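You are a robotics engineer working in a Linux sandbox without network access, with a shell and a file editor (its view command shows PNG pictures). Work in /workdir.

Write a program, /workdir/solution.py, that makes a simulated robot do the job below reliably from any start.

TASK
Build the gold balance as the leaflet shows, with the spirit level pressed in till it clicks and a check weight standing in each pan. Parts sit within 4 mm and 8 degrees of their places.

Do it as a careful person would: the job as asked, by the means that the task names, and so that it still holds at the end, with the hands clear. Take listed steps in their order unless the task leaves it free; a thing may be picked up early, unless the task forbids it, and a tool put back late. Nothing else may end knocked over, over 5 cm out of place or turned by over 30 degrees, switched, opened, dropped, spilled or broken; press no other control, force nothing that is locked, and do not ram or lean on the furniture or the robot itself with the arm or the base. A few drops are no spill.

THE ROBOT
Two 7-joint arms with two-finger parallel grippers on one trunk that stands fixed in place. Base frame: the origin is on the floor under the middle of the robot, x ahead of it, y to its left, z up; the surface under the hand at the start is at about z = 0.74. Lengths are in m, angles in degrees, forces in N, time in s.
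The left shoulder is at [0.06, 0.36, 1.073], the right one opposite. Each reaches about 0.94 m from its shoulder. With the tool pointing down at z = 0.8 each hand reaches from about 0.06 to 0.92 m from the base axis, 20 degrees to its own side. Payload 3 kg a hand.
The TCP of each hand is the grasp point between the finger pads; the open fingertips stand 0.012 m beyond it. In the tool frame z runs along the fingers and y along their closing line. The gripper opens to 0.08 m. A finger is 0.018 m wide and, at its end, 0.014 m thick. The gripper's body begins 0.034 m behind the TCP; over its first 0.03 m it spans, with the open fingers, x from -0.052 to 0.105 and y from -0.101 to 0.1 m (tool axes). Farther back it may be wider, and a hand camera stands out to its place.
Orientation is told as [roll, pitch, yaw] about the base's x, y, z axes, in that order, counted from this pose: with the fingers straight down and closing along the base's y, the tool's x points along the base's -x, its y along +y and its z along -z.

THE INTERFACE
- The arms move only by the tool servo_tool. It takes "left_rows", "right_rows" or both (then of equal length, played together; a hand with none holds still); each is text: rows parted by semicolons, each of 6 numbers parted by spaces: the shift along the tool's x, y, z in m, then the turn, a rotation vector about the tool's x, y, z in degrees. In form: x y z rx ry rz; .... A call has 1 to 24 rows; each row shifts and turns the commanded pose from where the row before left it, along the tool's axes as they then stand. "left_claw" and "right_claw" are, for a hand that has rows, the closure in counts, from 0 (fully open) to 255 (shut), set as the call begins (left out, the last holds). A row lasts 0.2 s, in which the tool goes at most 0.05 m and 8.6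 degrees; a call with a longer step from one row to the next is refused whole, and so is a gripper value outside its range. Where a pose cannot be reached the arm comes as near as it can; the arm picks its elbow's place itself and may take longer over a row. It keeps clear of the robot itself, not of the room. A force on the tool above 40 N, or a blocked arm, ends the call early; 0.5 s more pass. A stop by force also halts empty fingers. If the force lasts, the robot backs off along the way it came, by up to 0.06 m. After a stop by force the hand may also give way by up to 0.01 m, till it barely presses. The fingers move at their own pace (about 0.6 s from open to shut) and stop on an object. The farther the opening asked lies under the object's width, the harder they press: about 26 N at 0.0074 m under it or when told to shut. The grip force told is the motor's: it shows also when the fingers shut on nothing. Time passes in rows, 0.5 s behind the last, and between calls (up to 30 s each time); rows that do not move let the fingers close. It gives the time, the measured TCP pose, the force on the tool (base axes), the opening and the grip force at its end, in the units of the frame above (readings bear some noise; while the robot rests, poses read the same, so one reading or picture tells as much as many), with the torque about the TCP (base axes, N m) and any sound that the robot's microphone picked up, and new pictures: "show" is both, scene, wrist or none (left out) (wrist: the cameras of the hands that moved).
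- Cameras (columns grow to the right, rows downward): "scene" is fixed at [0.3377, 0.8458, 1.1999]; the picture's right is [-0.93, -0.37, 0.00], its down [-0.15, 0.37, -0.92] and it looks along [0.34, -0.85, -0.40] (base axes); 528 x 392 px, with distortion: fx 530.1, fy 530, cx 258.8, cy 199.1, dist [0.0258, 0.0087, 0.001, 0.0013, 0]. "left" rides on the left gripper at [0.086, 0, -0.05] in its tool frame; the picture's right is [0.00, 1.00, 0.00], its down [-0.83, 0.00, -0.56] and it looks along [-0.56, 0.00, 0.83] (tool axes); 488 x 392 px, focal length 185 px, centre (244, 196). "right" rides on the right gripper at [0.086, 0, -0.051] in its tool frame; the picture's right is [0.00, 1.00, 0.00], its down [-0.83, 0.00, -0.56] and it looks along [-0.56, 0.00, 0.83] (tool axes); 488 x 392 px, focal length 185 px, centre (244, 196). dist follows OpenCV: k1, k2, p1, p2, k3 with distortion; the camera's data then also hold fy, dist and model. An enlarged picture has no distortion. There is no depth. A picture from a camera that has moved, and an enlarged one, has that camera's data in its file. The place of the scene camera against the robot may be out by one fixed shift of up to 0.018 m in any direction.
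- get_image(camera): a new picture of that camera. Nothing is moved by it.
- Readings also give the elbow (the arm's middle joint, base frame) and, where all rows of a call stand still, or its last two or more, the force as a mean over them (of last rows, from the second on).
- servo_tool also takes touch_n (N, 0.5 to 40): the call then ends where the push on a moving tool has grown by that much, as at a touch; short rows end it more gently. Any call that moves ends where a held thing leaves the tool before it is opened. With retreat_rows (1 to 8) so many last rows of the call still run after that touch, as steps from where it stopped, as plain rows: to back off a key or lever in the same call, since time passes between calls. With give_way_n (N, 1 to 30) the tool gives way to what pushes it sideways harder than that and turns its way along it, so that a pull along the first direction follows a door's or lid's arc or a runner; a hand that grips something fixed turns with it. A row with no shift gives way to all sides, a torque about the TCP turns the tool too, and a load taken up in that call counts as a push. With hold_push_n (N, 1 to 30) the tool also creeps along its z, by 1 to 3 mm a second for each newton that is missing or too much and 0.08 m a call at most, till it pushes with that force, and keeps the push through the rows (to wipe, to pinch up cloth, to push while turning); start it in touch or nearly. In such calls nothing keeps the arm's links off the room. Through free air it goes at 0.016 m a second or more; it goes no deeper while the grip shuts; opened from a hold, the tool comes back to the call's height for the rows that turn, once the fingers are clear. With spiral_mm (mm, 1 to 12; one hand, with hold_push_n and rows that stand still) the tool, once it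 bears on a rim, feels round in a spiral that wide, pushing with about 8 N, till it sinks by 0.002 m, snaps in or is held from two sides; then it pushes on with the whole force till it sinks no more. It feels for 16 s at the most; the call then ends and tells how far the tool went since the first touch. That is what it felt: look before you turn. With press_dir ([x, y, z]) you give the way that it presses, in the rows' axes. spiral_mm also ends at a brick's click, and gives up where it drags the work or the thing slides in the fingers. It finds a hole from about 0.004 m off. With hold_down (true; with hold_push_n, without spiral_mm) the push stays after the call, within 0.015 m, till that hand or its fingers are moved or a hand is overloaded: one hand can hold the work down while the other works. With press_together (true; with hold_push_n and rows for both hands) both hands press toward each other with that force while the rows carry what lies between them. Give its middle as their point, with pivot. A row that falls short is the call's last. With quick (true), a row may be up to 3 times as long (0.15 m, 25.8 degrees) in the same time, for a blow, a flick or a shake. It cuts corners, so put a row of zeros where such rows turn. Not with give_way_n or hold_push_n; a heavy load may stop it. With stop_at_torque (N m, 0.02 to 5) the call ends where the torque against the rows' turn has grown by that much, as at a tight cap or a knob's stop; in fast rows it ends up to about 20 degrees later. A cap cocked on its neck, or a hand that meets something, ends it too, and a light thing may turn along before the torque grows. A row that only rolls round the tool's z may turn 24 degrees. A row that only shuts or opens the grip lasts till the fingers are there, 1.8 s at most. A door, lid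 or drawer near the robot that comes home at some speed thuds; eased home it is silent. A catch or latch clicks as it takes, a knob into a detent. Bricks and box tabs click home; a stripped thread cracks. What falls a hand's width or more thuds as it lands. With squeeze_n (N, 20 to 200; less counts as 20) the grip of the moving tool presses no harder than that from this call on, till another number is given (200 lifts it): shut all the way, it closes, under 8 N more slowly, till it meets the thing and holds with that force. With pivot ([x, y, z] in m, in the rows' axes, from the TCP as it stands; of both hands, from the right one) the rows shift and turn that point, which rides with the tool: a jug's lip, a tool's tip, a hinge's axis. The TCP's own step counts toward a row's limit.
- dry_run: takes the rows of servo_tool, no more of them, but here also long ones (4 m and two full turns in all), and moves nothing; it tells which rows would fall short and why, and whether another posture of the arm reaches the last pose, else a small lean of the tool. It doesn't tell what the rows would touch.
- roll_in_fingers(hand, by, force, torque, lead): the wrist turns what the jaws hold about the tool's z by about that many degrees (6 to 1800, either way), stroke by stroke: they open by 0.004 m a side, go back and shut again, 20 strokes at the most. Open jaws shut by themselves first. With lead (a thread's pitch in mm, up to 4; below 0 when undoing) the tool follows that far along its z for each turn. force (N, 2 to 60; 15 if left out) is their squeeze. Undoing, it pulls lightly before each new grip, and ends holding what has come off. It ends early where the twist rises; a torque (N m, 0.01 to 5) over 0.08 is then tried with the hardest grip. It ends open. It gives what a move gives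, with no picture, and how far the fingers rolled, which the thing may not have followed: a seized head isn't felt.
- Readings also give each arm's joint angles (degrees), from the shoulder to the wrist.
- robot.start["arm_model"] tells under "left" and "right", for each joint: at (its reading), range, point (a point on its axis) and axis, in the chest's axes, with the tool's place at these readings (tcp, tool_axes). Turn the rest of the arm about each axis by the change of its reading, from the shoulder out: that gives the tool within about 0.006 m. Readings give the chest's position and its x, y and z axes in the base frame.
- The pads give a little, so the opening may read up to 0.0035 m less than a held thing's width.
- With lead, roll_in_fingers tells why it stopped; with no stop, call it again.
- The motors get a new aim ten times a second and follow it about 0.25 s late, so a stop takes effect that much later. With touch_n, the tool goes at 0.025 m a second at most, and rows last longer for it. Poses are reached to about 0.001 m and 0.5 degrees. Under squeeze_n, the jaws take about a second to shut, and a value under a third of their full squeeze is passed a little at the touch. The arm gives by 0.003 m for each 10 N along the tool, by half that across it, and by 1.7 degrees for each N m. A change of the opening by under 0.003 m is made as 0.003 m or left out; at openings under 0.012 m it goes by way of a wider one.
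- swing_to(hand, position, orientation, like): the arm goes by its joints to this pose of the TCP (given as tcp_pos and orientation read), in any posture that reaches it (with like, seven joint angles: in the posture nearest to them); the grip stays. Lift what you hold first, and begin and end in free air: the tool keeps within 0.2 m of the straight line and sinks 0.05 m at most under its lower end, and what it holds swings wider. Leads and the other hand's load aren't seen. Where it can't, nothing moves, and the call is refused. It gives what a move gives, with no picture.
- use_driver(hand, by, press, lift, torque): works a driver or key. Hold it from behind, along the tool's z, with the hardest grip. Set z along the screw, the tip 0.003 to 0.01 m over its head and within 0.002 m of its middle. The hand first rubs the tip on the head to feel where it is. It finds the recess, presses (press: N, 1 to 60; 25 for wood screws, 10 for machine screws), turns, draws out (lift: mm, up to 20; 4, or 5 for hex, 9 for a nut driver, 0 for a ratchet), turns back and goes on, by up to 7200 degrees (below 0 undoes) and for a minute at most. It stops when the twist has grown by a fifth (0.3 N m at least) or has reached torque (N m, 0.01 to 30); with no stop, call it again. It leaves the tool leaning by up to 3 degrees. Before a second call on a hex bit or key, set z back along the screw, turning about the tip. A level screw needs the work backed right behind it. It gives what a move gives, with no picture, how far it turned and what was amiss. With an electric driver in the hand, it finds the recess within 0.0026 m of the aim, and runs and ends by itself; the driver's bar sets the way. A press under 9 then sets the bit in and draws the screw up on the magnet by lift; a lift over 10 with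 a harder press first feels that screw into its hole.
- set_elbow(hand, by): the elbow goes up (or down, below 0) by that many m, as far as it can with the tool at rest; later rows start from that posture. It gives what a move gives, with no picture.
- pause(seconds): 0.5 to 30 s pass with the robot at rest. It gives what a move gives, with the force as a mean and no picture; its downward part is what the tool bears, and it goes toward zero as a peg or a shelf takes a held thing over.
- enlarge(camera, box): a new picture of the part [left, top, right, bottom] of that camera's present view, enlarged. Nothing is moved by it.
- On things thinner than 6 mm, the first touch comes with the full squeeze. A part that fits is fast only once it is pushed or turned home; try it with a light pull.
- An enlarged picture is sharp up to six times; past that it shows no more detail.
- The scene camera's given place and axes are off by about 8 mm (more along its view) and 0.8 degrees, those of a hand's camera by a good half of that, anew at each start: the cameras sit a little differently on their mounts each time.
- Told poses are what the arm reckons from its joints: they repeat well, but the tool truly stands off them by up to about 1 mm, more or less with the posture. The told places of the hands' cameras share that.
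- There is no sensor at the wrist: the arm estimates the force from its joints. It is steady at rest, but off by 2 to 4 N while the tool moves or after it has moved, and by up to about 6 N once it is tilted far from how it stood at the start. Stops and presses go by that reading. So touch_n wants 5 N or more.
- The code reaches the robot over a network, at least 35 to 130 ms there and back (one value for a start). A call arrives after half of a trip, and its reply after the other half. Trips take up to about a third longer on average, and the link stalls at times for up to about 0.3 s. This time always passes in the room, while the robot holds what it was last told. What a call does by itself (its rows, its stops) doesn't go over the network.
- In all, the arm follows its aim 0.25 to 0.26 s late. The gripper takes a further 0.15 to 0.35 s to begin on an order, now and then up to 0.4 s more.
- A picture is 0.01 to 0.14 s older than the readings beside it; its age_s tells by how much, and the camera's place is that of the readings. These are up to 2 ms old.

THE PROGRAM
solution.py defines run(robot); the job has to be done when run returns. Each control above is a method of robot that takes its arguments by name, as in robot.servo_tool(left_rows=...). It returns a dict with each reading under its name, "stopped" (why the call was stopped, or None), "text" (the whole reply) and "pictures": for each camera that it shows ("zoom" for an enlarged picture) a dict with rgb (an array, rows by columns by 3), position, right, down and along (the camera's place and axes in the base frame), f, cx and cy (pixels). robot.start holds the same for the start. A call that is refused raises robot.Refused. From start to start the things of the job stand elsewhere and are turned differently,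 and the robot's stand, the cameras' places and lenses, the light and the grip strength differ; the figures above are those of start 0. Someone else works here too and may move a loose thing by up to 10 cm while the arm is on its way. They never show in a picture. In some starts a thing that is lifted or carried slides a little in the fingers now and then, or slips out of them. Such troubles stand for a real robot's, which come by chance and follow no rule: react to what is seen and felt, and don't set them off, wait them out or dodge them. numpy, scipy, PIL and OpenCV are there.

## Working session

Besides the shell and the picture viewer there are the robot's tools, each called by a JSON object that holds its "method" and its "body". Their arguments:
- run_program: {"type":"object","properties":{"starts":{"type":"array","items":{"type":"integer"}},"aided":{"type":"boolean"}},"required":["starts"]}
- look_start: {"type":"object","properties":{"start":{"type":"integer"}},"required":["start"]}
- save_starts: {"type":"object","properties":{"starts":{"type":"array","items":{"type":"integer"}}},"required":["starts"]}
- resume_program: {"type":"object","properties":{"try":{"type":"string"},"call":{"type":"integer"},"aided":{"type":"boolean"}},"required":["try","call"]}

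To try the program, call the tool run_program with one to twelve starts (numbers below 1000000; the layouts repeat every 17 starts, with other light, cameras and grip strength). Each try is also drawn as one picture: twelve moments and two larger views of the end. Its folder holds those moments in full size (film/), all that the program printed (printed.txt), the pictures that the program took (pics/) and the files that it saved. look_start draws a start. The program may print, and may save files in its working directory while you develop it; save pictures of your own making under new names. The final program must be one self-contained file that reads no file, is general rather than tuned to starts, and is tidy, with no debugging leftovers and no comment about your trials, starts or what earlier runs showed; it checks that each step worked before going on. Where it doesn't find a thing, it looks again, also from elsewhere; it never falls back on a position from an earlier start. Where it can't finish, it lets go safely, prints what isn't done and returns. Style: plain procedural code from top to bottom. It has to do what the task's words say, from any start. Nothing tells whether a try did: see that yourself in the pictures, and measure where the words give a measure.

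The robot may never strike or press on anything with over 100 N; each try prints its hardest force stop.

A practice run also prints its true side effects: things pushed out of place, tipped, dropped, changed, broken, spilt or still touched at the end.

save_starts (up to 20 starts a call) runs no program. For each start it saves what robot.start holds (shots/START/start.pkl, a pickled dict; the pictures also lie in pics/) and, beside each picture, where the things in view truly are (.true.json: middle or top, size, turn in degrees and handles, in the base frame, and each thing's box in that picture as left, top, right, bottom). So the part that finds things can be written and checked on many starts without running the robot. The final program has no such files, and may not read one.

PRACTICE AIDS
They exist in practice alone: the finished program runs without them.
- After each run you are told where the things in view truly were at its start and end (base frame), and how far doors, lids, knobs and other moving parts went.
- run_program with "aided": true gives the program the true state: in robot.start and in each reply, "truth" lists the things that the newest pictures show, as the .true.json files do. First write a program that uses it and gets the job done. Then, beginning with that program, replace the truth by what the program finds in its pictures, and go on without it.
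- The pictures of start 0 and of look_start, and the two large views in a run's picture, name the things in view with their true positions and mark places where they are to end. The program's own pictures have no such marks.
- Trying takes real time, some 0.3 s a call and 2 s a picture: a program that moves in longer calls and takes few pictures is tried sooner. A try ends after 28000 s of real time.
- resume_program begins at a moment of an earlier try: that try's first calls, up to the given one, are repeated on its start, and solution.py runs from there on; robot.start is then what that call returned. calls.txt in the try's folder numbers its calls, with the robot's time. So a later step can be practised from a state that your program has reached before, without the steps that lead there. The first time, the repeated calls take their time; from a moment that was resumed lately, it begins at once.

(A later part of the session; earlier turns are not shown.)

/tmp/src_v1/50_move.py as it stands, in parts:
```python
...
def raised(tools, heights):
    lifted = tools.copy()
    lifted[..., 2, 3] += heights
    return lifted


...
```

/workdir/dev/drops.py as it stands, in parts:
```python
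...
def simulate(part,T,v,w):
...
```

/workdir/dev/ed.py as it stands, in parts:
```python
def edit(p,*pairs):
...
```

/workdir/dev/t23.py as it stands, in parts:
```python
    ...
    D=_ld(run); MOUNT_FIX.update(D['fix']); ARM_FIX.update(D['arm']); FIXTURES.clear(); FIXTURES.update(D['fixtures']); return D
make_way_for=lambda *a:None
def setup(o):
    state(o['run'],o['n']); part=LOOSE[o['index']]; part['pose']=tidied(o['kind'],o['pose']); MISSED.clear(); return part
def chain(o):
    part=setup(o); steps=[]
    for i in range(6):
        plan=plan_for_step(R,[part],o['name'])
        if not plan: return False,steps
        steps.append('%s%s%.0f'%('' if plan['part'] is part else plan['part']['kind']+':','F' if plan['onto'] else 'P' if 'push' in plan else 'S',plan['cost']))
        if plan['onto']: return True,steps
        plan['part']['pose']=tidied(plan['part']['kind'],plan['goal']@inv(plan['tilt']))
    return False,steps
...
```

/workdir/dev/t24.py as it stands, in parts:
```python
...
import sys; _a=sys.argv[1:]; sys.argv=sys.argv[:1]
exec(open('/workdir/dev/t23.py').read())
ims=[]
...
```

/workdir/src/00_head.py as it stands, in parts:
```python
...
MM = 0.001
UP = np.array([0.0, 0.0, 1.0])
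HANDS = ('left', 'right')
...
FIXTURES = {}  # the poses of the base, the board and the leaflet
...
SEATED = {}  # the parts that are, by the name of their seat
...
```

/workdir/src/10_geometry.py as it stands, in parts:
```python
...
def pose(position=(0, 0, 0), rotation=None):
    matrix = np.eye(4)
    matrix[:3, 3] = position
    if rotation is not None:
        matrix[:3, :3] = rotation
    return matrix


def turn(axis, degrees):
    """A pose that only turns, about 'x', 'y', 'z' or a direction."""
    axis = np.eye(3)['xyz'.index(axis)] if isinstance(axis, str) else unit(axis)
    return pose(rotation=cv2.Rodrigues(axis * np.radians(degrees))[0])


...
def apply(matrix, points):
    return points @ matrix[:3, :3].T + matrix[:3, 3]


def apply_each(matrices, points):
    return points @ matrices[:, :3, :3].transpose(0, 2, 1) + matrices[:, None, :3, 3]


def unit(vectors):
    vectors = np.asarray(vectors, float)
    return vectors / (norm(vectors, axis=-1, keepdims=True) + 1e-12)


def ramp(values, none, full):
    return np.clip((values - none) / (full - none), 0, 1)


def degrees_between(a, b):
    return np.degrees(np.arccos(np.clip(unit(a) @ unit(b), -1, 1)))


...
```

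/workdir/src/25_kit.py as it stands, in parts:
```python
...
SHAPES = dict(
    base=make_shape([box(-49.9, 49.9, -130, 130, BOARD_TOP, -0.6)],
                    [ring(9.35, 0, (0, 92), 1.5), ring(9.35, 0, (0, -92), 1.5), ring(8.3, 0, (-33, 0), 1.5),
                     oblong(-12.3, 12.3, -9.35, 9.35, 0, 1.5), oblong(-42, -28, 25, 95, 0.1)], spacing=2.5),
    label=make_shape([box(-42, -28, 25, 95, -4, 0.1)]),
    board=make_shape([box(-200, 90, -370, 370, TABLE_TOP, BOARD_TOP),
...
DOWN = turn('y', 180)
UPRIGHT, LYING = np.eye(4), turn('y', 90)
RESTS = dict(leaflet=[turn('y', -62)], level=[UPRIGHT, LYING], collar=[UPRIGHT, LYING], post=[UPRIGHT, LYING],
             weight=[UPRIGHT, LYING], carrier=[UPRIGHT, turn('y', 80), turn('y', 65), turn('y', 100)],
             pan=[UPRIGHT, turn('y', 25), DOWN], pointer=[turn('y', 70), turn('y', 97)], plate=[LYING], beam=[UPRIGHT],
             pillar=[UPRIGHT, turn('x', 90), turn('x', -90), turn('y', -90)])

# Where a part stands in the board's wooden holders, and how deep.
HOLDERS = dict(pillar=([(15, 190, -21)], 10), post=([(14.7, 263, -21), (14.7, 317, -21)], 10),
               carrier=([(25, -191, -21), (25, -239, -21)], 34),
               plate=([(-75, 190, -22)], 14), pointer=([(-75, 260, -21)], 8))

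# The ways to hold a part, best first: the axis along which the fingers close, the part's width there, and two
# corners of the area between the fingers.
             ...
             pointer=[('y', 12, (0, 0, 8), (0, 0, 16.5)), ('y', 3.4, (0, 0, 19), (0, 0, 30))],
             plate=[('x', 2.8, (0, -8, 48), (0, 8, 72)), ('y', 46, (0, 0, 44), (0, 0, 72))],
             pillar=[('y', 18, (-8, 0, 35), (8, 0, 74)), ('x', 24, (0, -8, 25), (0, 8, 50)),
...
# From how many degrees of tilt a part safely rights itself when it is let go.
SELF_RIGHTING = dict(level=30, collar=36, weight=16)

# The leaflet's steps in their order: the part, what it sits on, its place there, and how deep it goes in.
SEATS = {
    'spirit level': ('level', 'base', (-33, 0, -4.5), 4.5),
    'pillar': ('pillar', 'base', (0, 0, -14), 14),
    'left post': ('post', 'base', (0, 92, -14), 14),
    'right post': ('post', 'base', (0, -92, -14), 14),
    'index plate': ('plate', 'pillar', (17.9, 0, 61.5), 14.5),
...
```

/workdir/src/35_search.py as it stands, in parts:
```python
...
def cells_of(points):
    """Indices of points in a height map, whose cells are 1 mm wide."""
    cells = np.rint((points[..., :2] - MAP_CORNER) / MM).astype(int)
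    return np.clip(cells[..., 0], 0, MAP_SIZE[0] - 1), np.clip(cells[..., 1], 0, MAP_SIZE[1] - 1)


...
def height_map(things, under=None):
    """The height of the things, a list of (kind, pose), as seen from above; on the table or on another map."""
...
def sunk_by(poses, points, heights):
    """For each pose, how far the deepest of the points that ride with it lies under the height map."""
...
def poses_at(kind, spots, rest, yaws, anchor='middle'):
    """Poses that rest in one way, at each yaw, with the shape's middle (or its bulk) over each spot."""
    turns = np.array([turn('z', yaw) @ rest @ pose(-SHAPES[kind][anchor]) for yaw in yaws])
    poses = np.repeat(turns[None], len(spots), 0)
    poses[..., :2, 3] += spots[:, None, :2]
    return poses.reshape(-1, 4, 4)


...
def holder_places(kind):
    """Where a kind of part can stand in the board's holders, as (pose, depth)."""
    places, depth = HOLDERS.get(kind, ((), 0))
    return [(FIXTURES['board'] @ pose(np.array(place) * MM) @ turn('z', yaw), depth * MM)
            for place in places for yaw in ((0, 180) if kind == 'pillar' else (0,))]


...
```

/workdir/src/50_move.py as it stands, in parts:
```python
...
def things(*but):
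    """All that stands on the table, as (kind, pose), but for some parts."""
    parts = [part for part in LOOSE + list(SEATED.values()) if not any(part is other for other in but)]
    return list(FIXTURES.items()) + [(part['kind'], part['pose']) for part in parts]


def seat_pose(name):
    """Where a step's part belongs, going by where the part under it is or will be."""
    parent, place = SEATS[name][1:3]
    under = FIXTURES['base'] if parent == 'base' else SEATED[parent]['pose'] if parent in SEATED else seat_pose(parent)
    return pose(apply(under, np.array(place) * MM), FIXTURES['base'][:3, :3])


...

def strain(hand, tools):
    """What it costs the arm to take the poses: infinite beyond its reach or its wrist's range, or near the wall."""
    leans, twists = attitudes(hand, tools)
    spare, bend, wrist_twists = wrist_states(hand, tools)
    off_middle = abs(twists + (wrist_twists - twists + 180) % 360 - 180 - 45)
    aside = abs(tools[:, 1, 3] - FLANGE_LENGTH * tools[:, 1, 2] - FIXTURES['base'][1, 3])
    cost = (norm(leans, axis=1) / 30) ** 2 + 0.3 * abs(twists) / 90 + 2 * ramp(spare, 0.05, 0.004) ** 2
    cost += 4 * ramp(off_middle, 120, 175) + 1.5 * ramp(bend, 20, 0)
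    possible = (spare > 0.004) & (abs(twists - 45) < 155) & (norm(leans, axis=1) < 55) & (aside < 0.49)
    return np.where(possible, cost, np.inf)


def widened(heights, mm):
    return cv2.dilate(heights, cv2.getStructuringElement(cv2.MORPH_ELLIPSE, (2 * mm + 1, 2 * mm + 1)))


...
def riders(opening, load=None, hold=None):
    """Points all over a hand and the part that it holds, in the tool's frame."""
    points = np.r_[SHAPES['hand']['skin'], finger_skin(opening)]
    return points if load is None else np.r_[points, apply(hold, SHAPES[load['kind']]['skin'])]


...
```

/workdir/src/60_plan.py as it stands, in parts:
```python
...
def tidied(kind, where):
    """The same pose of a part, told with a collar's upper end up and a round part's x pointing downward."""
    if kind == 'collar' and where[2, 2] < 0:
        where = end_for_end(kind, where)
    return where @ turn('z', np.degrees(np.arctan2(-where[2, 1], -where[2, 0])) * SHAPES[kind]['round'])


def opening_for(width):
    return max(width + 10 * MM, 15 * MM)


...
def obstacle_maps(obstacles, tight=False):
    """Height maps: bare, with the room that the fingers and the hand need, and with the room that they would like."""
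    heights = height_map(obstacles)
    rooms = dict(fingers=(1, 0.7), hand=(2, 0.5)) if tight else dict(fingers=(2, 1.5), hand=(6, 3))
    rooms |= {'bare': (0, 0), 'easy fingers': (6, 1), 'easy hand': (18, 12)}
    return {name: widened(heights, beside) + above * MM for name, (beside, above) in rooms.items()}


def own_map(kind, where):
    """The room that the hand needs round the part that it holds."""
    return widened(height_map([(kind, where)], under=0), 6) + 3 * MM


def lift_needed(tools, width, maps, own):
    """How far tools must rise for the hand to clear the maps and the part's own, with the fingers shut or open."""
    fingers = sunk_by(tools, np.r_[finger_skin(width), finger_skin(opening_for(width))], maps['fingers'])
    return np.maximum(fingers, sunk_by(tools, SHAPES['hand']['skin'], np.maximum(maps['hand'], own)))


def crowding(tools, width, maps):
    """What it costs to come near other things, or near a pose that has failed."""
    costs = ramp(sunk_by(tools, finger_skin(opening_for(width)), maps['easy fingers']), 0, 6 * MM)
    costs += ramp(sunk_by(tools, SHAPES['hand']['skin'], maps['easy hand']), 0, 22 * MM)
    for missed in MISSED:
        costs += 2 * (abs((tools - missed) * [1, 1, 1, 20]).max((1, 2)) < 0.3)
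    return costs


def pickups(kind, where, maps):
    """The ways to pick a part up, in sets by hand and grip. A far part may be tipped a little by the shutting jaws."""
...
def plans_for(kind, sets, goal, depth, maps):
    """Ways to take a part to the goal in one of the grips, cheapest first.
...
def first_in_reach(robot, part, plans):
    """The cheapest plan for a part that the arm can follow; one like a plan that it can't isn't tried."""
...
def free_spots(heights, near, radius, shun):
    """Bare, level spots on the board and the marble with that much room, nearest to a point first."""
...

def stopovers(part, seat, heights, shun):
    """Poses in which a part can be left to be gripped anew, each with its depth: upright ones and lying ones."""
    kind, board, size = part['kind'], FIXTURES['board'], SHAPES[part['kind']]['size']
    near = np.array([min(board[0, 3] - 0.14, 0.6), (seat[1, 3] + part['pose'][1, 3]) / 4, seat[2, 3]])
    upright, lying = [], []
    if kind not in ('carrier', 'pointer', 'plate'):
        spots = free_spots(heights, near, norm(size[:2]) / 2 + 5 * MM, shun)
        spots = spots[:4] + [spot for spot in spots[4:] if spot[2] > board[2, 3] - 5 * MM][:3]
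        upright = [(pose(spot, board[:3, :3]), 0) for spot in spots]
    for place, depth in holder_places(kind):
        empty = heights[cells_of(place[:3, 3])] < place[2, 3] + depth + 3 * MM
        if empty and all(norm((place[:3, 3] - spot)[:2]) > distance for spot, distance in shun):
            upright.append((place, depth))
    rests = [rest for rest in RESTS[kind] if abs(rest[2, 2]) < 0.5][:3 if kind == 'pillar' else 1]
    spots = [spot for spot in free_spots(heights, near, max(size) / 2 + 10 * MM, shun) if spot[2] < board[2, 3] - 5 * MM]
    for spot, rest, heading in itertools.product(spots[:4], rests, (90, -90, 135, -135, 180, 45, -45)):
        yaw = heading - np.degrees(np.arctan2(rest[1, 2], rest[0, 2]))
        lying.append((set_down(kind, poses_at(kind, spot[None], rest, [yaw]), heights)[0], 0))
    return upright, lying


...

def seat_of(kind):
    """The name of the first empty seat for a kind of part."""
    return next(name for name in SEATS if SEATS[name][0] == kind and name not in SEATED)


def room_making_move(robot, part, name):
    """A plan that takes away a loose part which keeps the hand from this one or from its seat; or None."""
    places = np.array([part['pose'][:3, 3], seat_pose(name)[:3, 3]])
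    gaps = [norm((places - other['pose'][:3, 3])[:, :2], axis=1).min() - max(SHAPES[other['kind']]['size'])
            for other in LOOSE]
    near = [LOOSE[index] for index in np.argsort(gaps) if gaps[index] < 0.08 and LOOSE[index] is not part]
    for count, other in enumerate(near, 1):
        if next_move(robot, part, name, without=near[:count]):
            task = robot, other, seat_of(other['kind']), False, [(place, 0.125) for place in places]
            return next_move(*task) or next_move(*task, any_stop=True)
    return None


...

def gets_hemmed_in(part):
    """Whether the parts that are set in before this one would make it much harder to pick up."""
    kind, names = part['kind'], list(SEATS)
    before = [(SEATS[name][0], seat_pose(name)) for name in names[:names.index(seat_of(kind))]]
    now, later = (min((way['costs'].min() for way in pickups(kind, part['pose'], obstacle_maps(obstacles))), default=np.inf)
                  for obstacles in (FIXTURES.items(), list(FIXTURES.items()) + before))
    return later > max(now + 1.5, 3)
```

View /tmp/v.png

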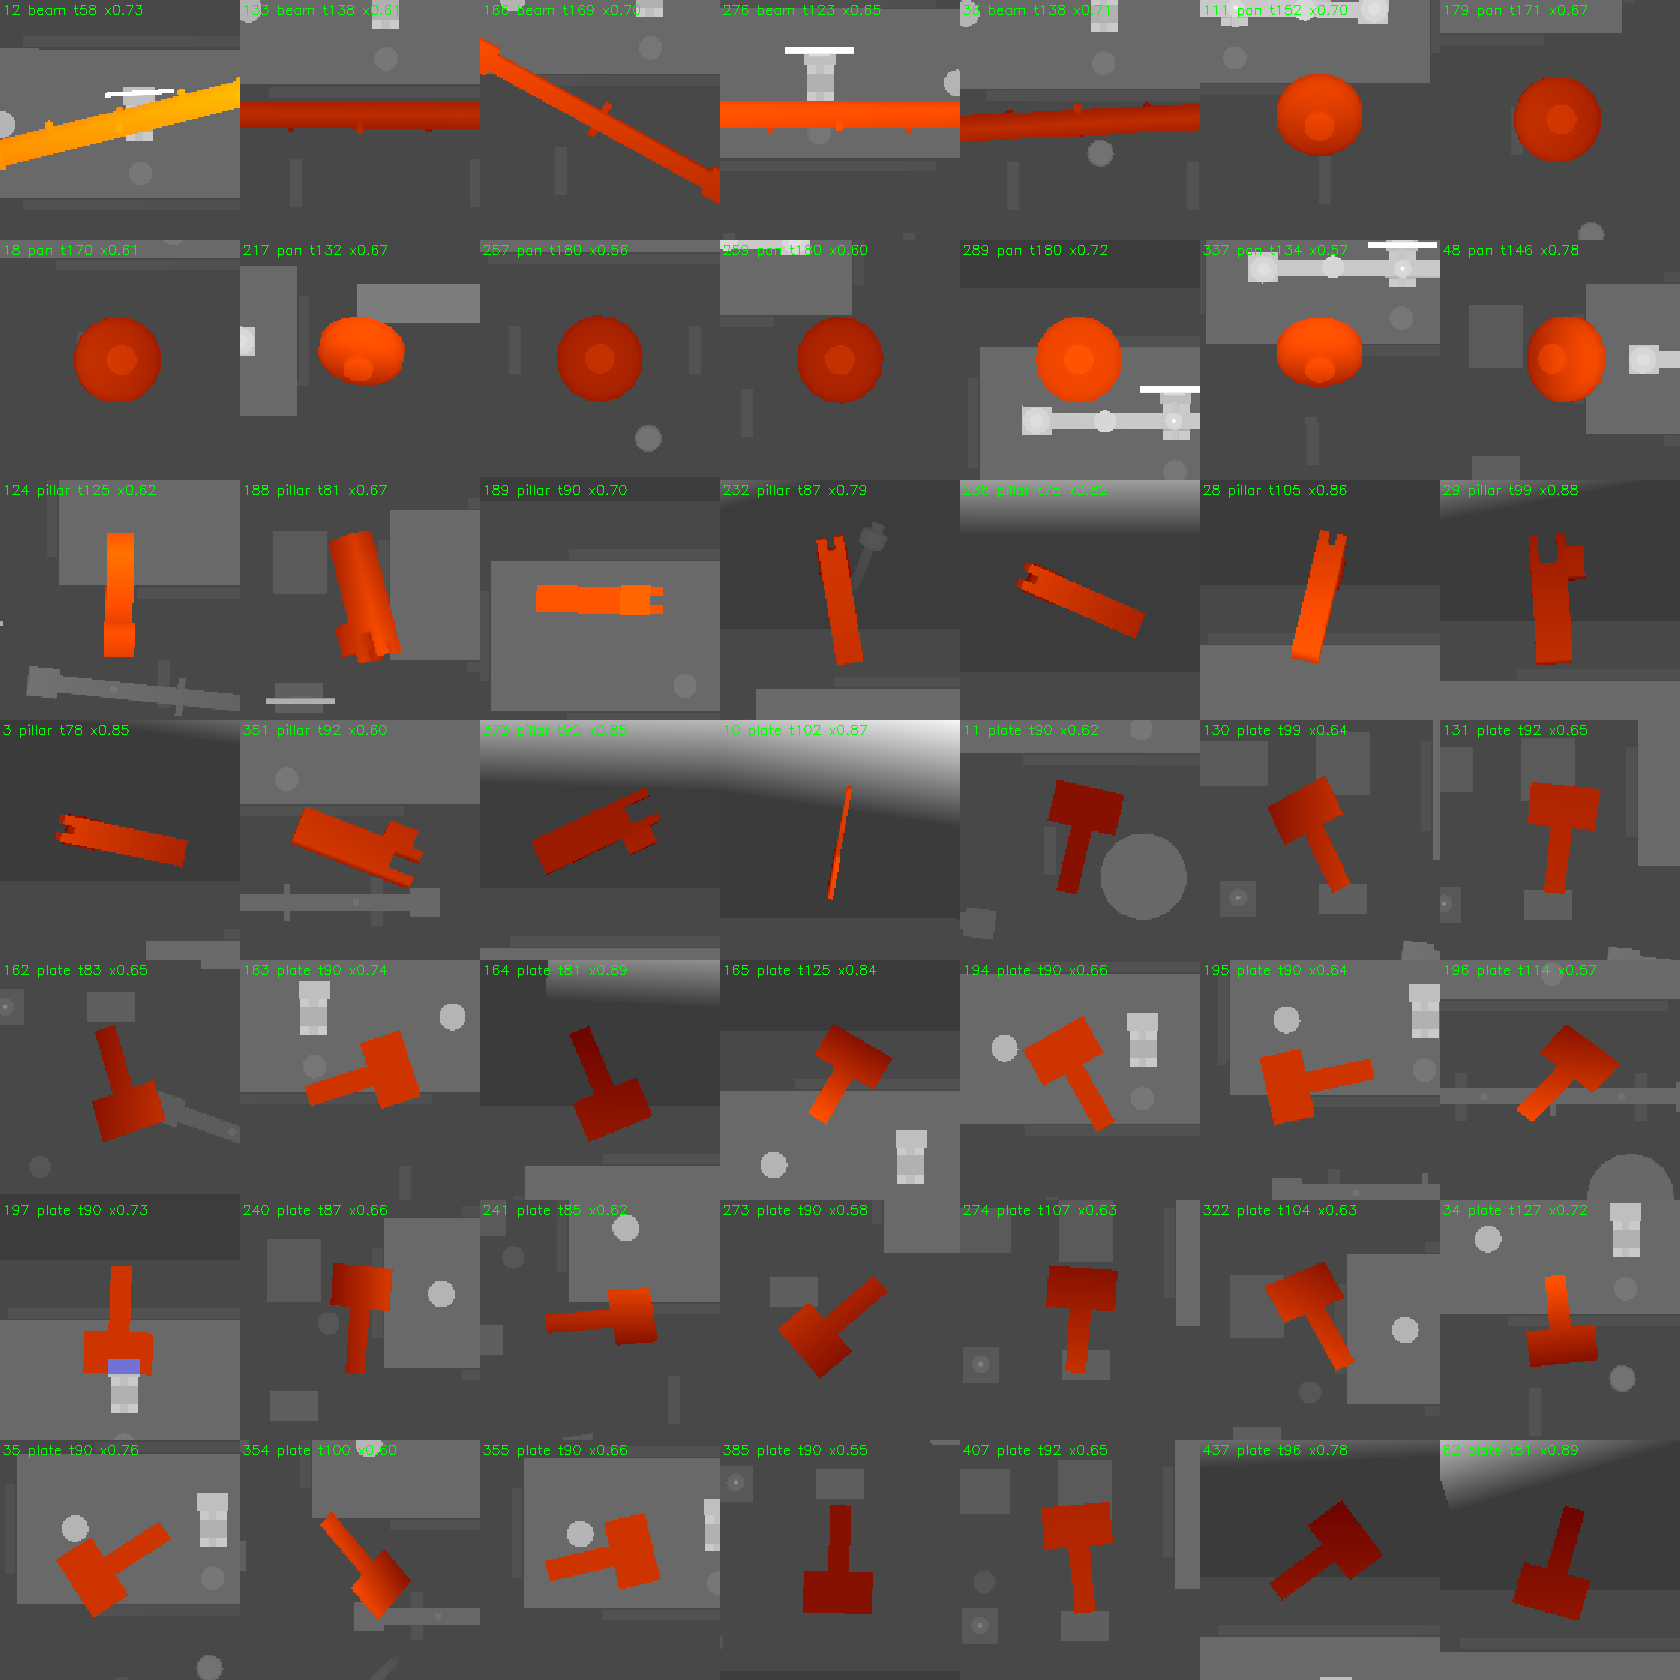

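```bash
cd /workdir && cp -r src /tmp/src_015b && python - <<'EOF'
exec(open('/workdir/dev/ed.py').read())
edit('src/25_kit.py',
(("RESTS = dict(","# Where a part stands"),'''RESTS = dict(leaflet=[turn('y', -62)], level=[UPRIGHT, LYING], collar=[UPRIGHT, LYING], post=[UPRIGHT, LYING],
             weight=[UPRIGHT, LYING], carrier=[UPRIGHT, turn('y', 80), turn('y', 65), turn('y', 100)],
             pan=[UPRIGHT, turn('y', 25), DOWN], pointer=[LYING, turn('y', 97)], plate=[LYING, turn('y', -90)],
             beam=[UPRIGHT, turn('y', 70), turn('y', -70), turn('y', 138), turn('y', -138)],
             pillar=[UPRIGHT, turn('x', 90), turn('x', -90), turn('y', -90), turn('y', 78)])

'''),
("""plate=([(-75, 190, -22)], 14), pointer=([(-75, 260, -21)], 8))
""","""plate=([(-75, 190, -22)], 14), pointer=([(-75, 260, -21)], 8))
PERCHES = [(-115, 60, -16), (-115, -60, -16)]  # the tops of the beam's two rests, over which a flat part stands out
"""),
("plate=[('x', 2.8, (0, -8, 48), (0, 8, 72)), ('y', 46, (0, 0, 44), (0, 0, 72))],","plate=[('x', 2.8, (0, -8, 48), (0, 8, 72)), ('y', 46, (-0.7, 0, 44), (0.7, 0, 72))],"),
("SELF_RIGHTING = dict(level=30, collar=36, weight=16)","SELF_RIGHTING = dict(level=30, collar=36, weight=16)\nOVERTURNED = dict(pan=75, beam=35)  # from which tilt on a part has to be tipped back before all else; 100 for the rest"))
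edit('src/35_search.py',("for yaw in ((0, 180) if kind == 'pillar' else (0,))]","for yaw in ((0,) if SHAPES[kind]['round'] else (0, 180))]"))
edit('src/50_move.py',
("def strain(hand, tools):","def strain(hand, tools, most_lean=55):"),("(norm(leans, axis=1) < 55)","(norm(leans, axis=1) < most_lean)"))
edit('src/60_plan.py',
("    return max(width + 10 * MM, 15 * MM)","    return np.clip(width + 10 * MM, 15 * MM, 80 * MM)"),
(("def lift_needed(","def crowding("),'''def slid(tools, axis, by):
    """The tools, each moved along one of its own axes."""
    moved = tools.copy()
    moved[:, :3, 3] += tools[:, :3, axis] * np.reshape(by, (-1, 1))
    return moved


def lift_needed(tools, widths, maps, own=0):
    """How far tools must rise for the hand to clear the maps and the part's own, with the fingers shut or open."""
    fingers = [sunk_by(slid(tools @ side, 1, gaps / 2), SHAPES['finger']['skin'], maps['fingers'])
               for side in finger_poses(0) for gaps in (widths, opening_for(widths))]
    return np.max([*fingers, sunk_by(tools, SHAPES['hand']['skin'], np.maximum(maps['hand'], own))], 0)


'''),
(("def stopovers(","def seat_of("),'''def open_ground(part, seat, heights, radius, shun):
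    """Free spots where both hands get at a part well."""
    near = np.array([min(FIXTURES['board'][0, 3] - 0.14, 0.6), (seat[1, 3] + part['pose'][1, 3]) / 4, seat[2, 3]])
    return free_spots(heights, near, radius, [(part['pose'][:3, 3], 25 * MM), *shun])


def stopovers(part, seat, heights, shun):
    """Poses in which a part can be left to be gripped anew, each with its depth: upright ones and lying ones."""
    kind, board, size = part['kind'], FIXTURES['board'], SHAPES[part['kind']]['size']
    upright, lying = [], []
    if kind not in ('carrier', 'pointer', 'plate'):
        spots = open_ground(part, seat, heights, norm(size[:2]) / 2 + 5 * MM, shun)
        spots = spots[:4] + [spot for spot in spots[4:] if spot[2] > board[2, 3] - 5 * MM][:3]
        upright = [(pose(spot, board[:3, :3]), 0) for spot in spots]
    for place, depth in holder_places(kind):
        empty = heights[cells_of(place[:3, 3])] < place[2, 3] + depth + 3 * MM
        if empty and all(norm((place[:3, 3] - spot)[:2]) > gap for spot, gap in [(part['pose'][:3, 3], 5 * MM), *shun]):
            upright.append((place, depth))
    rests = sorted((rest for rest in RESTS[kind] if abs(rest[2, 2]) < 0.3),
                   key=lambda rest: -rest[2, :3] @ part['pose'][2, :3])[:2 if kind == 'pillar' else 1]
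    spots = open_ground(part, seat, heights, max(size) / 2 + 10 * MM, shun)
    spots, headings = [spot for spot in spots if spot[2] < board[2, 3] - 5 * MM][:4], (90, -90, 135, -135, 180, 45, -45)
    if kind == 'plate':
        spots, headings = apply(board, np.array(PERCHES) * MM), (180, 0)
    for spot, rest, heading in itertools.product(spots, rests, headings):
        yaw = heading - np.degrees(np.arctan2(rest[1, 2], rest[0, 2]))
        place = poses_at(kind, spot[None], rest, [yaw], 'bulk' if kind == 'plate' else 'middle')
        place = raised(place, sunk_by(place, SHAPES[kind]['fine_skin'], heights))[0]
        if apply(place, SHAPES[kind]['skin'])[:, 2].min() < spot[2] + 2 * MM:
            lying.append((place, 0))
    return upright, lying


def way_aside(robot, part, name, sets, maps, shun):
    """A plan that takes the part to a stopover from which it can get to its seat, or None."""
    kind, seat, depth = part['kind'], seat_pose(name), SEATS[name][3] * MM
    upright, lying = stopovers(part, seat, maps['bare'], shun)
    onward = [stop for stop in upright if plans_for(kind, pickups(kind, stop[0], maps), seat, depth, maps)]
    for stop in onward + lying:
        plans = plans_for(kind, sets, *stop, maps)
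        further = pickups(kind, stop[0], maps) if plans else []
        goals = [(seat, depth)] + onward * int(stop[0][2, 2] < 0.9) if further else []
        if any(first_in_reach(robot, part, plans_for(kind, further, *goal, maps)) for goal in goals):
            if plan := first_in_reach(robot, part, plans):
                return plan
    return None


def next_move(robot, part, name, direct=True, shun=(), without=(), tight=False):
    """A plan that takes the part to its seat or else to a stopover, away from the (place, distance) to shun; or None.

    It may be asked what would be without some other parts."""
    kind, parent, _, depth = SEATS[name]
    maps = obstacle_maps(things(part, *without), tight)
    sets = pickups(kind, part['pose'], maps)
    if not sets:
        return None
    plan = direct and first_in_reach(robot, part, plans_for(kind, sets, seat_pose(name), depth * MM, maps))
    if plan:
        return plan | dict(part=part, onto=parent)
    plan = way_aside(robot, part, name, sets, maps, shun)
    return plan and plan | dict(part=part, onto=None)


# ---------------------------------------------------------------- planning how to fetch a part that lies awkwardly

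def tool_turns(heading):
    """Attitudes of the tool, all round and at many leans; with whether its jaws are level."""
    angles = np.array(list(itertools.product(heading + np.arange(0, 360, 15), range(-60, 61, 10), range(-40, 41, 20))))
    turns = np.tile(np.eye(4), (len(angles), 1, 1))
    turns[:, :3, :3] = Rotation.from_euler('ZYX', angles, degrees=True).as_matrix() @ DOWN[:3, :3]
    return turns, angles[:, 2] == 0


def spans_between(kind, grips, depth):
    """For each grip, from where to where the part reaches along the closing line, in the fingers' way to that depth."""
    spans = []
    for some in np.array_split(inv(grips).astype(np.float32), len(grips) // 300 + 1):
        x, y, z = np.moveaxis(apply_each(some, SHAPES[kind]['fine_skin']), 2, 0)
        between_jaws = (abs(x) < 9.5 * MM) & (z > -34 * MM) & (z < depth)
        spans.append([np.where(between_jaws, y, 0.1).min(1), np.where(between_jaws, y, -0.1).max(1)])
    return np.hstack(spans)


def overturning(kind, tilts):
    """What it costs to leave a part tilted that far, given the cosines."""
    return np.maximum(np.degrees(np.arccos(np.clip(tilts, -1, 1))) - OVERTURNED.get(kind, 100), 0) / 4


def catches(hand, part, maps):
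    """Ways to catch hold of a part with jaws that may first turn it into line: tool poses, widths and costs."""
    kind, where, shape = part['kind'], part['pose'], SHAPES[part['kind']]
    longest = 1 if kind == 'beam' else 2
    turns, level = tool_turns(np.degrees(np.arctan2(where[1, longest], where[0, longest])))
    x, y, z = abs(turns[:, :3, 1] @ where[:3, :3]).T
    skews = np.degrees(np.arccos(np.minimum(np.maximum(np.hypot(x, y) if shape['round'] else np.maximum(x, y), z), 1)))
    alongs = np.linspace(-0.3, 0.3, 5) * shape['size'][longest] if shape['size'][longest] > 40 * MM else [0]
    picks = itertools.product(np.flatnonzero(level | (skews < 12)), alongs, (-5 * MM, 0, 5 * MM))
    index, alongs, asides = np.array(list(picks)).T
    tools, points = turns[index.astype(int)], apply(where, shape['bulk']) + np.outer(alongs, where[:3, longest])
    tools[:, :3, 3] = points + asides[:, None] * unit(np.cross(tools[:, :3, 1], UP)) - 3 * MM * tools[:, :3, 2]
    best_tilts = np.arccos(np.clip(-tools[:, :3, 2] @ where[:3, 2], -1, 1)) - np.radians(50)
    costs = strain(hand, tools, 61) + (skews[index.astype(int)] / 20) ** 2 + 3 * abs(alongs) / max(shape['size'])
    costs += overturning(kind, np.cos(np.maximum(best_tilts, 0)))
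    tools, points, costs = (values[np.isfinite(costs)] for values in (tools, points, costs))
    if not len(tools):
        return []
    for _ in range(2):
        low, high = spans_between(kind, inv(where) @ tools, np.inf)
        tools, widths = slid(tools, 1, (low + high) / 2), high - low
        tools = raised(tools, np.maximum(lift_needed(tools, widths, maps, own_map(kind, where)), 0))
    low, high = spans_between(kind, inv(where) @ tools, 11 * MM)
    x, _, z = np.einsum('ni,nij->jn', points - tools[:, :3, 3], tools[:, :3, :3])
    margins = np.minimum(9 * MM - abs(x), 12.3 * MM - z)
    costs += 4 * ramp(margins, 5 * MM, 0) ** 2 + crowding(tools, 20 * MM, maps)
    usable = (abs(high - low - widths) < 1 * MM) & (margins > 0.5 * MM) & (widths > 0) & (widths < 73 * MM)
    return [(costs[i], hand, tools[i], widths[i]) for i in np.flatnonzero(usable)]


def overhang_maps(parts):
    """The heights of the underside and of the top of some parts, with the room that the hand needs."""
    underside, top = (widened(height_map([(part['kind'], flip @ part['pose']) for part in parts], under=0), 7) + 5 * MM
                      for flip in (pose(2 * UP, np.diag([1, 1, -1])), np.eye(4)))
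    return 2 - underside, top


def way_out(part, tool, width, maps, underside, top, own):
    """The shift along the tool's own axis that takes it from the part to where it can go straight up; or None."""
    backs = slid(np.tile(tool, (12, 1, 1)), 2, -10 * MM * np.arange(12))
    hand, load = riders(opening_for(width)), apply(inv(tool) @ part['pose'], SHAPES[part['kind']]['skin'])
    cloud = apply_each(backs, np.r_[hand, load])
    heights, cells = cloud[..., 2], cells_of(cloud)
    snags = sunk_by(backs, load, maps['bare'])
    blocked = ((heights > underside[cells]) & (heights < top[cells])).any(1) | (snags > max(snags[0], 0) + 3 * MM)
    blocked |= sunk_by(backs, hand, maps['fingers']) > 0.5 * MM
    free = (heights > top[cells]).all(1) & (sunk_by(backs, hand, own) < -10 * MM) & (np.cumsum(blocked) == 0)
    return (backs[free.argmax()] - tool)[:3, 3] if free.any() else None


def release(hand, part, tool, width, spots, maps):
    """The best pose in which to let go of a caught part over one of the spots: as it lay, or tipped back; and its cost."""
    kind, hold = part['kind'], inv(tool) @ part['pose']
    turns = tool_turns(0)[0]
    ups = (turns @ hold)[:, 2, :3]
    costs = overturning(kind, ups[:, 2]) + np.degrees(np.arccos(np.clip(ups @ part['pose'][2, :3], -1, 1))) / 20
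    tools, costs = np.tile(turns, (len(spots), 1, 1)), np.tile(costs, len(spots))
    tools[:, :3, 3] = np.repeat(spots, len(turns), 0) - tools[:, :3, :3] @ apply(hold, SHAPES[kind]['middle'])
    costs += strain(hand, tools) + np.repeat(np.arange(len(spots)), len(turns)) / 4
    best = np.argsort(costs)[:300]
    tools = raised(tools[best], sunk_by(tools[best] @ hold, SHAPES[kind]['skin'], maps['bare']))
    falls = np.maximum(lift_needed(tools, width, maps), 0)
    costs = costs[best] + falls / (4 * MM) + crowding(raised(tools, falls), width, maps)
    return raised(tools, falls)[costs.argmin()] @ hold, costs.min()


def fetching_move(robot, part, name, shun=()):
    """A plan that draws a part out from where it lies and leaves it in the open; or None."""
    upper = [SEATED[seat] for seat in SEATED if SEATS[seat][1] != 'base']
    floor, maps = obstacle_maps(things(part, *upper), tight=True), obstacle_maps(things(part))
    layers = floor, *overhang_maps(upper), own_map(part['kind'], part['pose'])
    size = SHAPES[part['kind']]['size']
    spots = open_ground(part, seat_pose(name), maps['bare'], max(size) / 2 + 14 * MM, shun) if max(size) < 0.1 else []
    spots = spots or open_ground(part, seat_pose(name), maps['bare'], 20 * MM, shun)
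    spots, plans = [spot for spot in spots if spot[2] < FIXTURES['board'][2, 3] - 5 * MM][:4], []
    ways = sorted((way for hand in HANDS for way in catches(hand, part, floor)), key=lambda way: way[0]) if spots else []
    for cost, hand, tool, width in ways:
        if any(hand == plan['hand'] and abs(plan['pick'] - tool).max() < 0.3 for plan in plans):
            continue
        if (out := way_out(part, tool, width, *layers)) is not None:
            goal, more = release(hand, part, tool, width, spots, maps)
            plans.append(dict(hand=hand, width=width, pick=tool, grip=inv(part['pose']) @ tool, goal=goal, depth=0,
                              short=0, tilt=np.eye(4), cost=cost + more, part=part, onto=None, out=out))
        if len(plans) == 10:
            break
    return first_in_reach(robot, part, sorted((plan for plan in plans if plan['cost'] < 99), key=lambda plan: plan['cost']))


# ---------------------------------------------------------------- choosing the next move

'''),
(("            task = robot, other","def gets_hemmed_in"),'''            seat, shun = seat_of(other['kind']), [(place, 0.125) for place in places]
            return next_move(robot, other, seat, False, shun) or fetching_move(robot, other, seat, shun)
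    return None


def plan_for_step(robot, parts, name, direct=True, shun=()):
    """The next move toward a step: of one of its parts, of something in the way, with little room, or into the open."""
    ways = [*(functools.partial(next_move, robot, part, name, direct, shun) for part in parts),
            functools.partial(room_making_move, robot, parts[0], name),
            *(functools.partial(next_move, robot, part, name, direct, shun, tight=True) for part in parts),
            *(functools.partial(fetching_move, robot, part, name, shun) for part in parts)]
    return next(filter(None, (way() for way in ways)), None)


'''))
EOF
python - <<'EOF'
exec(open('/workdir/dev/ed.py').read())
edit('dev/t23.py',("'P' if 'push' in plan","'C' if 'out' in plan"),
("""        plan['part']['pose']=tidied(plan['part']['kind'],plan['goal']@inv(plan['tilt']))""","""        end=plan['goal']@inv(plan['tilt'])
        if 'out' in plan:
            steps[-1]+='(l%.0f t%.0f)'%(degrees_between(plan['pick'][:3,2],-UP),degrees_between(end[:3,2],UP)); end=simulate(plan['part'],raised(end,0.0005),np.zeros(3),np.zeros(3))
        plan['part']['pose']=tidied(plan['part']['kind'],end)"""),
("make_way_for=lambda *a:None","make_way_for=lambda *a:None\n_s=open('/workdir/dev/drops.py').read(); exec(_s[_s.index('import mujoco'):_s.index('rng=np')])"))
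EOF
export OMP_NUM_THREADS=1 OPENBLAS_NUM_THREADS=1; I="385 11 131 307 347 85 23 310 145 103 122 55 257 18 133 36 29 3 124 60"; python dev/t23.py 0 2 $I > /tmp/a.txt 2>&1 & python dev/t23.py 1 2 $I > /tmp/b.txt 2>&1; wait; cat /tmp/a.txt /tmp/b.txt
```

```text
Still running in the background as job /tmp/bash_jobs.1000/c0b9cb430f32 (pid 15398).
```

```bash
cd /workdir; cat /tmp/bash_jobs.1000/c0b9cb430f32/stdout | tail -50; cat /tmp/bash_jobs.1000/c0b9cb430f32/stderr | tail; cat /tmp/a.txt /tmp/b.txt; wc -l src/*
```

```text
385 ok plate [-126  192  -23] base x 0.68 tilt 90 ['beam:C1(l0 t1)', 'beam:C0(l0 t3)', 'beam:C0(l0 t10)', 'S5', 'S13', 'F1'] 70s
131 ok plate [-32 182  -8] base x 0.68 tilt 92 ['beam:C0(l10 t5)', 'S6', 'F17'] 25s
347 ok weight [ -74 -109  -15] base x 0.63 tilt 90 ['C2(l10 t90)', 'S6', 'F1'] 11s
23 ok weight [-20  91   8] base x 0.73 tilt 90 ['C10(l60 t90)', 'S9', 'F1'] 11s
145 FAIL carrier [  2 -75   6] base x 0.68 tilt 79 [] 5s
122 ok level [-71  37 -17] base x 0.68 tilt 180 ['C12(l30 t100)', 'S8', 'F1'] 34s
257 ok pan [-121    3  -12] base x 0.68 tilt 180 ['C17(l50 t90)', 'pan:S1', 'F9'] 39s
133 FAIL beam [-73  17 -15] base x 0.68 tilt 138 [] 5s
29 ok pillar [105  50 -17] base x 0.78 tilt 99 ['C4(l20 t99)', 'F7'] 6s
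124 FAIL pillar [-59  90  15] base x 0.68 tilt 125 ['C3(l20 t95)', 'C0(l0 t90)', 'C0(l0 t90)', 'C0(l0 t90)', 'C0(l0 t90)', 'C0(l0 t90)'] 398s
11 ok plate [-107   41  -23] base x 0.73 tilt 90 ['pan:S1', 'S6', 'F12'] 15s
307 ok weight [-72  87 -15] base x 0.68 tilt 90 ['C2(l10 t90)', 'S6', 'F1'] 11s
85 ok weight [-77 -61 -15] base x 0.78 tilt 90 ['C2(l10 t90)', 'S6', 'F2'] 10s
310 FAIL weight [-3 41  8] base x 0.68 tilt 90 [] 3s
103 ok pointer [ 6 41  5] base x 0.78 tilt 90 ['C11(l50 t100)', 'S2', 'F13'] 7s
55 FAIL level [-16 266 -16] base x 0.78 tilt 90 [] 5s
18 ok pan [-117   36   -8] base x 0.73 tilt 170 ['C14(l50 t83)', 'F1'] 14s
36 FAIL beam [-70  16 -15] base x 0.78 tilt 138 [] 4s
3 ok pillar [118 148 -18] base x 0.73 tilt 78 ['C5(l20 t78)', 'F5'] 5s
60 ok post [-22 153 -15] base x 0.78 tilt 90 ['C2(l0 t90)', 'S9', 'F1'] 28s
385 ok plate [-126  192  -23] base x 0.68 tilt 90 ['beam:C1(l0 t1)', 'beam:C0(l0 t3)', 'beam:C0(l0 t10)', 'S5', 'S13', 'F1'] 70s
131 ok plate [-32 182  -8] base x 0.68 tilt 92 ['beam:C0(l10 t5)', 'S6', 'F17'] 25s
347 ok weight [ -74 -109  -15] base x 0.63 tilt 90 ['C2(l10 t90)', 'S6', 'F1'] 11s
23 ok weight [-20  91   8] base x 0.73 tilt 90 ['C10(l60 t90)', 'S9', 'F1'] 11s
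145 FAIL carrier [  2 -75   6] base x 0.68 tilt 79 [] 5s
122 ok level [-71  37 -17] base x 0.68 tilt 180 ['C12(l30 t100)', 'S8', 'F1'] 34s
257 ok pan [-121    3  -12] base x 0.68 tilt 180 ['C17(l50 t90)', 'pan:S1', 'F9'] 39s
133 FAIL beam [-73  17 -15] base x 0.68 tilt 138 [] 5s
29 ok pillar [105  50 -17] base x 0.78 tilt 99 ['C4(l20 t99)', 'F7'] 6s
124 FAIL pillar [-59  90  15] base x 0.68 tilt 125 ['C3(l20 t95)', 'C0(l0 t90)', 'C0(l0 t90)', 'C0(l0 t90)', 'C0(l0 t90)', 'C0(l0 t90)'] 398s
11 ok plate [-107   41  -23] base x 0.73 tilt 90 ['pan:S1', 'S6', 'F12'] 15s
307 ok weight [-72  87 -15] base x 0.68 tilt 90 ['C2(l10 t90)', 'S6', 'F1'] 11s
85 ok weight [-77 -61 -15] base x 0.78 tilt 90 ['C2(l10 t90)', 'S6', 'F2'] 10s
310 FAIL weight [-3 41  8] base x 0.68 tilt 90 [] 3s
103 ok pointer [ 6 41  5] base x 0.78 tilt 90 ['C11(l50 t100)', 'S2', 'F13'] 7s
55 FAIL level [-16 266 -16] base x 0.78 tilt 90 [] 5s
18 ok pan [-117   36   -8] base x 0.73 tilt 170 ['C14(l50 t83)', 'F1'] 14s
36 FAIL beam [-70  16 -15] base x 0.78 tilt 138 [] 4s
3 ok pillar [118 148 -18] base x 0.73 tilt 78 ['C5(l20 t78)', 'F5'] 5s
60 ok post [-22 153 -15] base x 0.78 tilt 90 ['C2(l0 t90)', 'S9', 'F1'] 28s
    38 src/00_head.py
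   111 src/10_geometry.py
   171 src/20_shapes.py
   116 src/25_kit.py
    69 src/30_fit.py
   385 src/35_search.py
    64 src/40_calib.py
   264 src/50_move.py
   414 src/60_plan.py
   420 src/70_work.py
  2052 total
```

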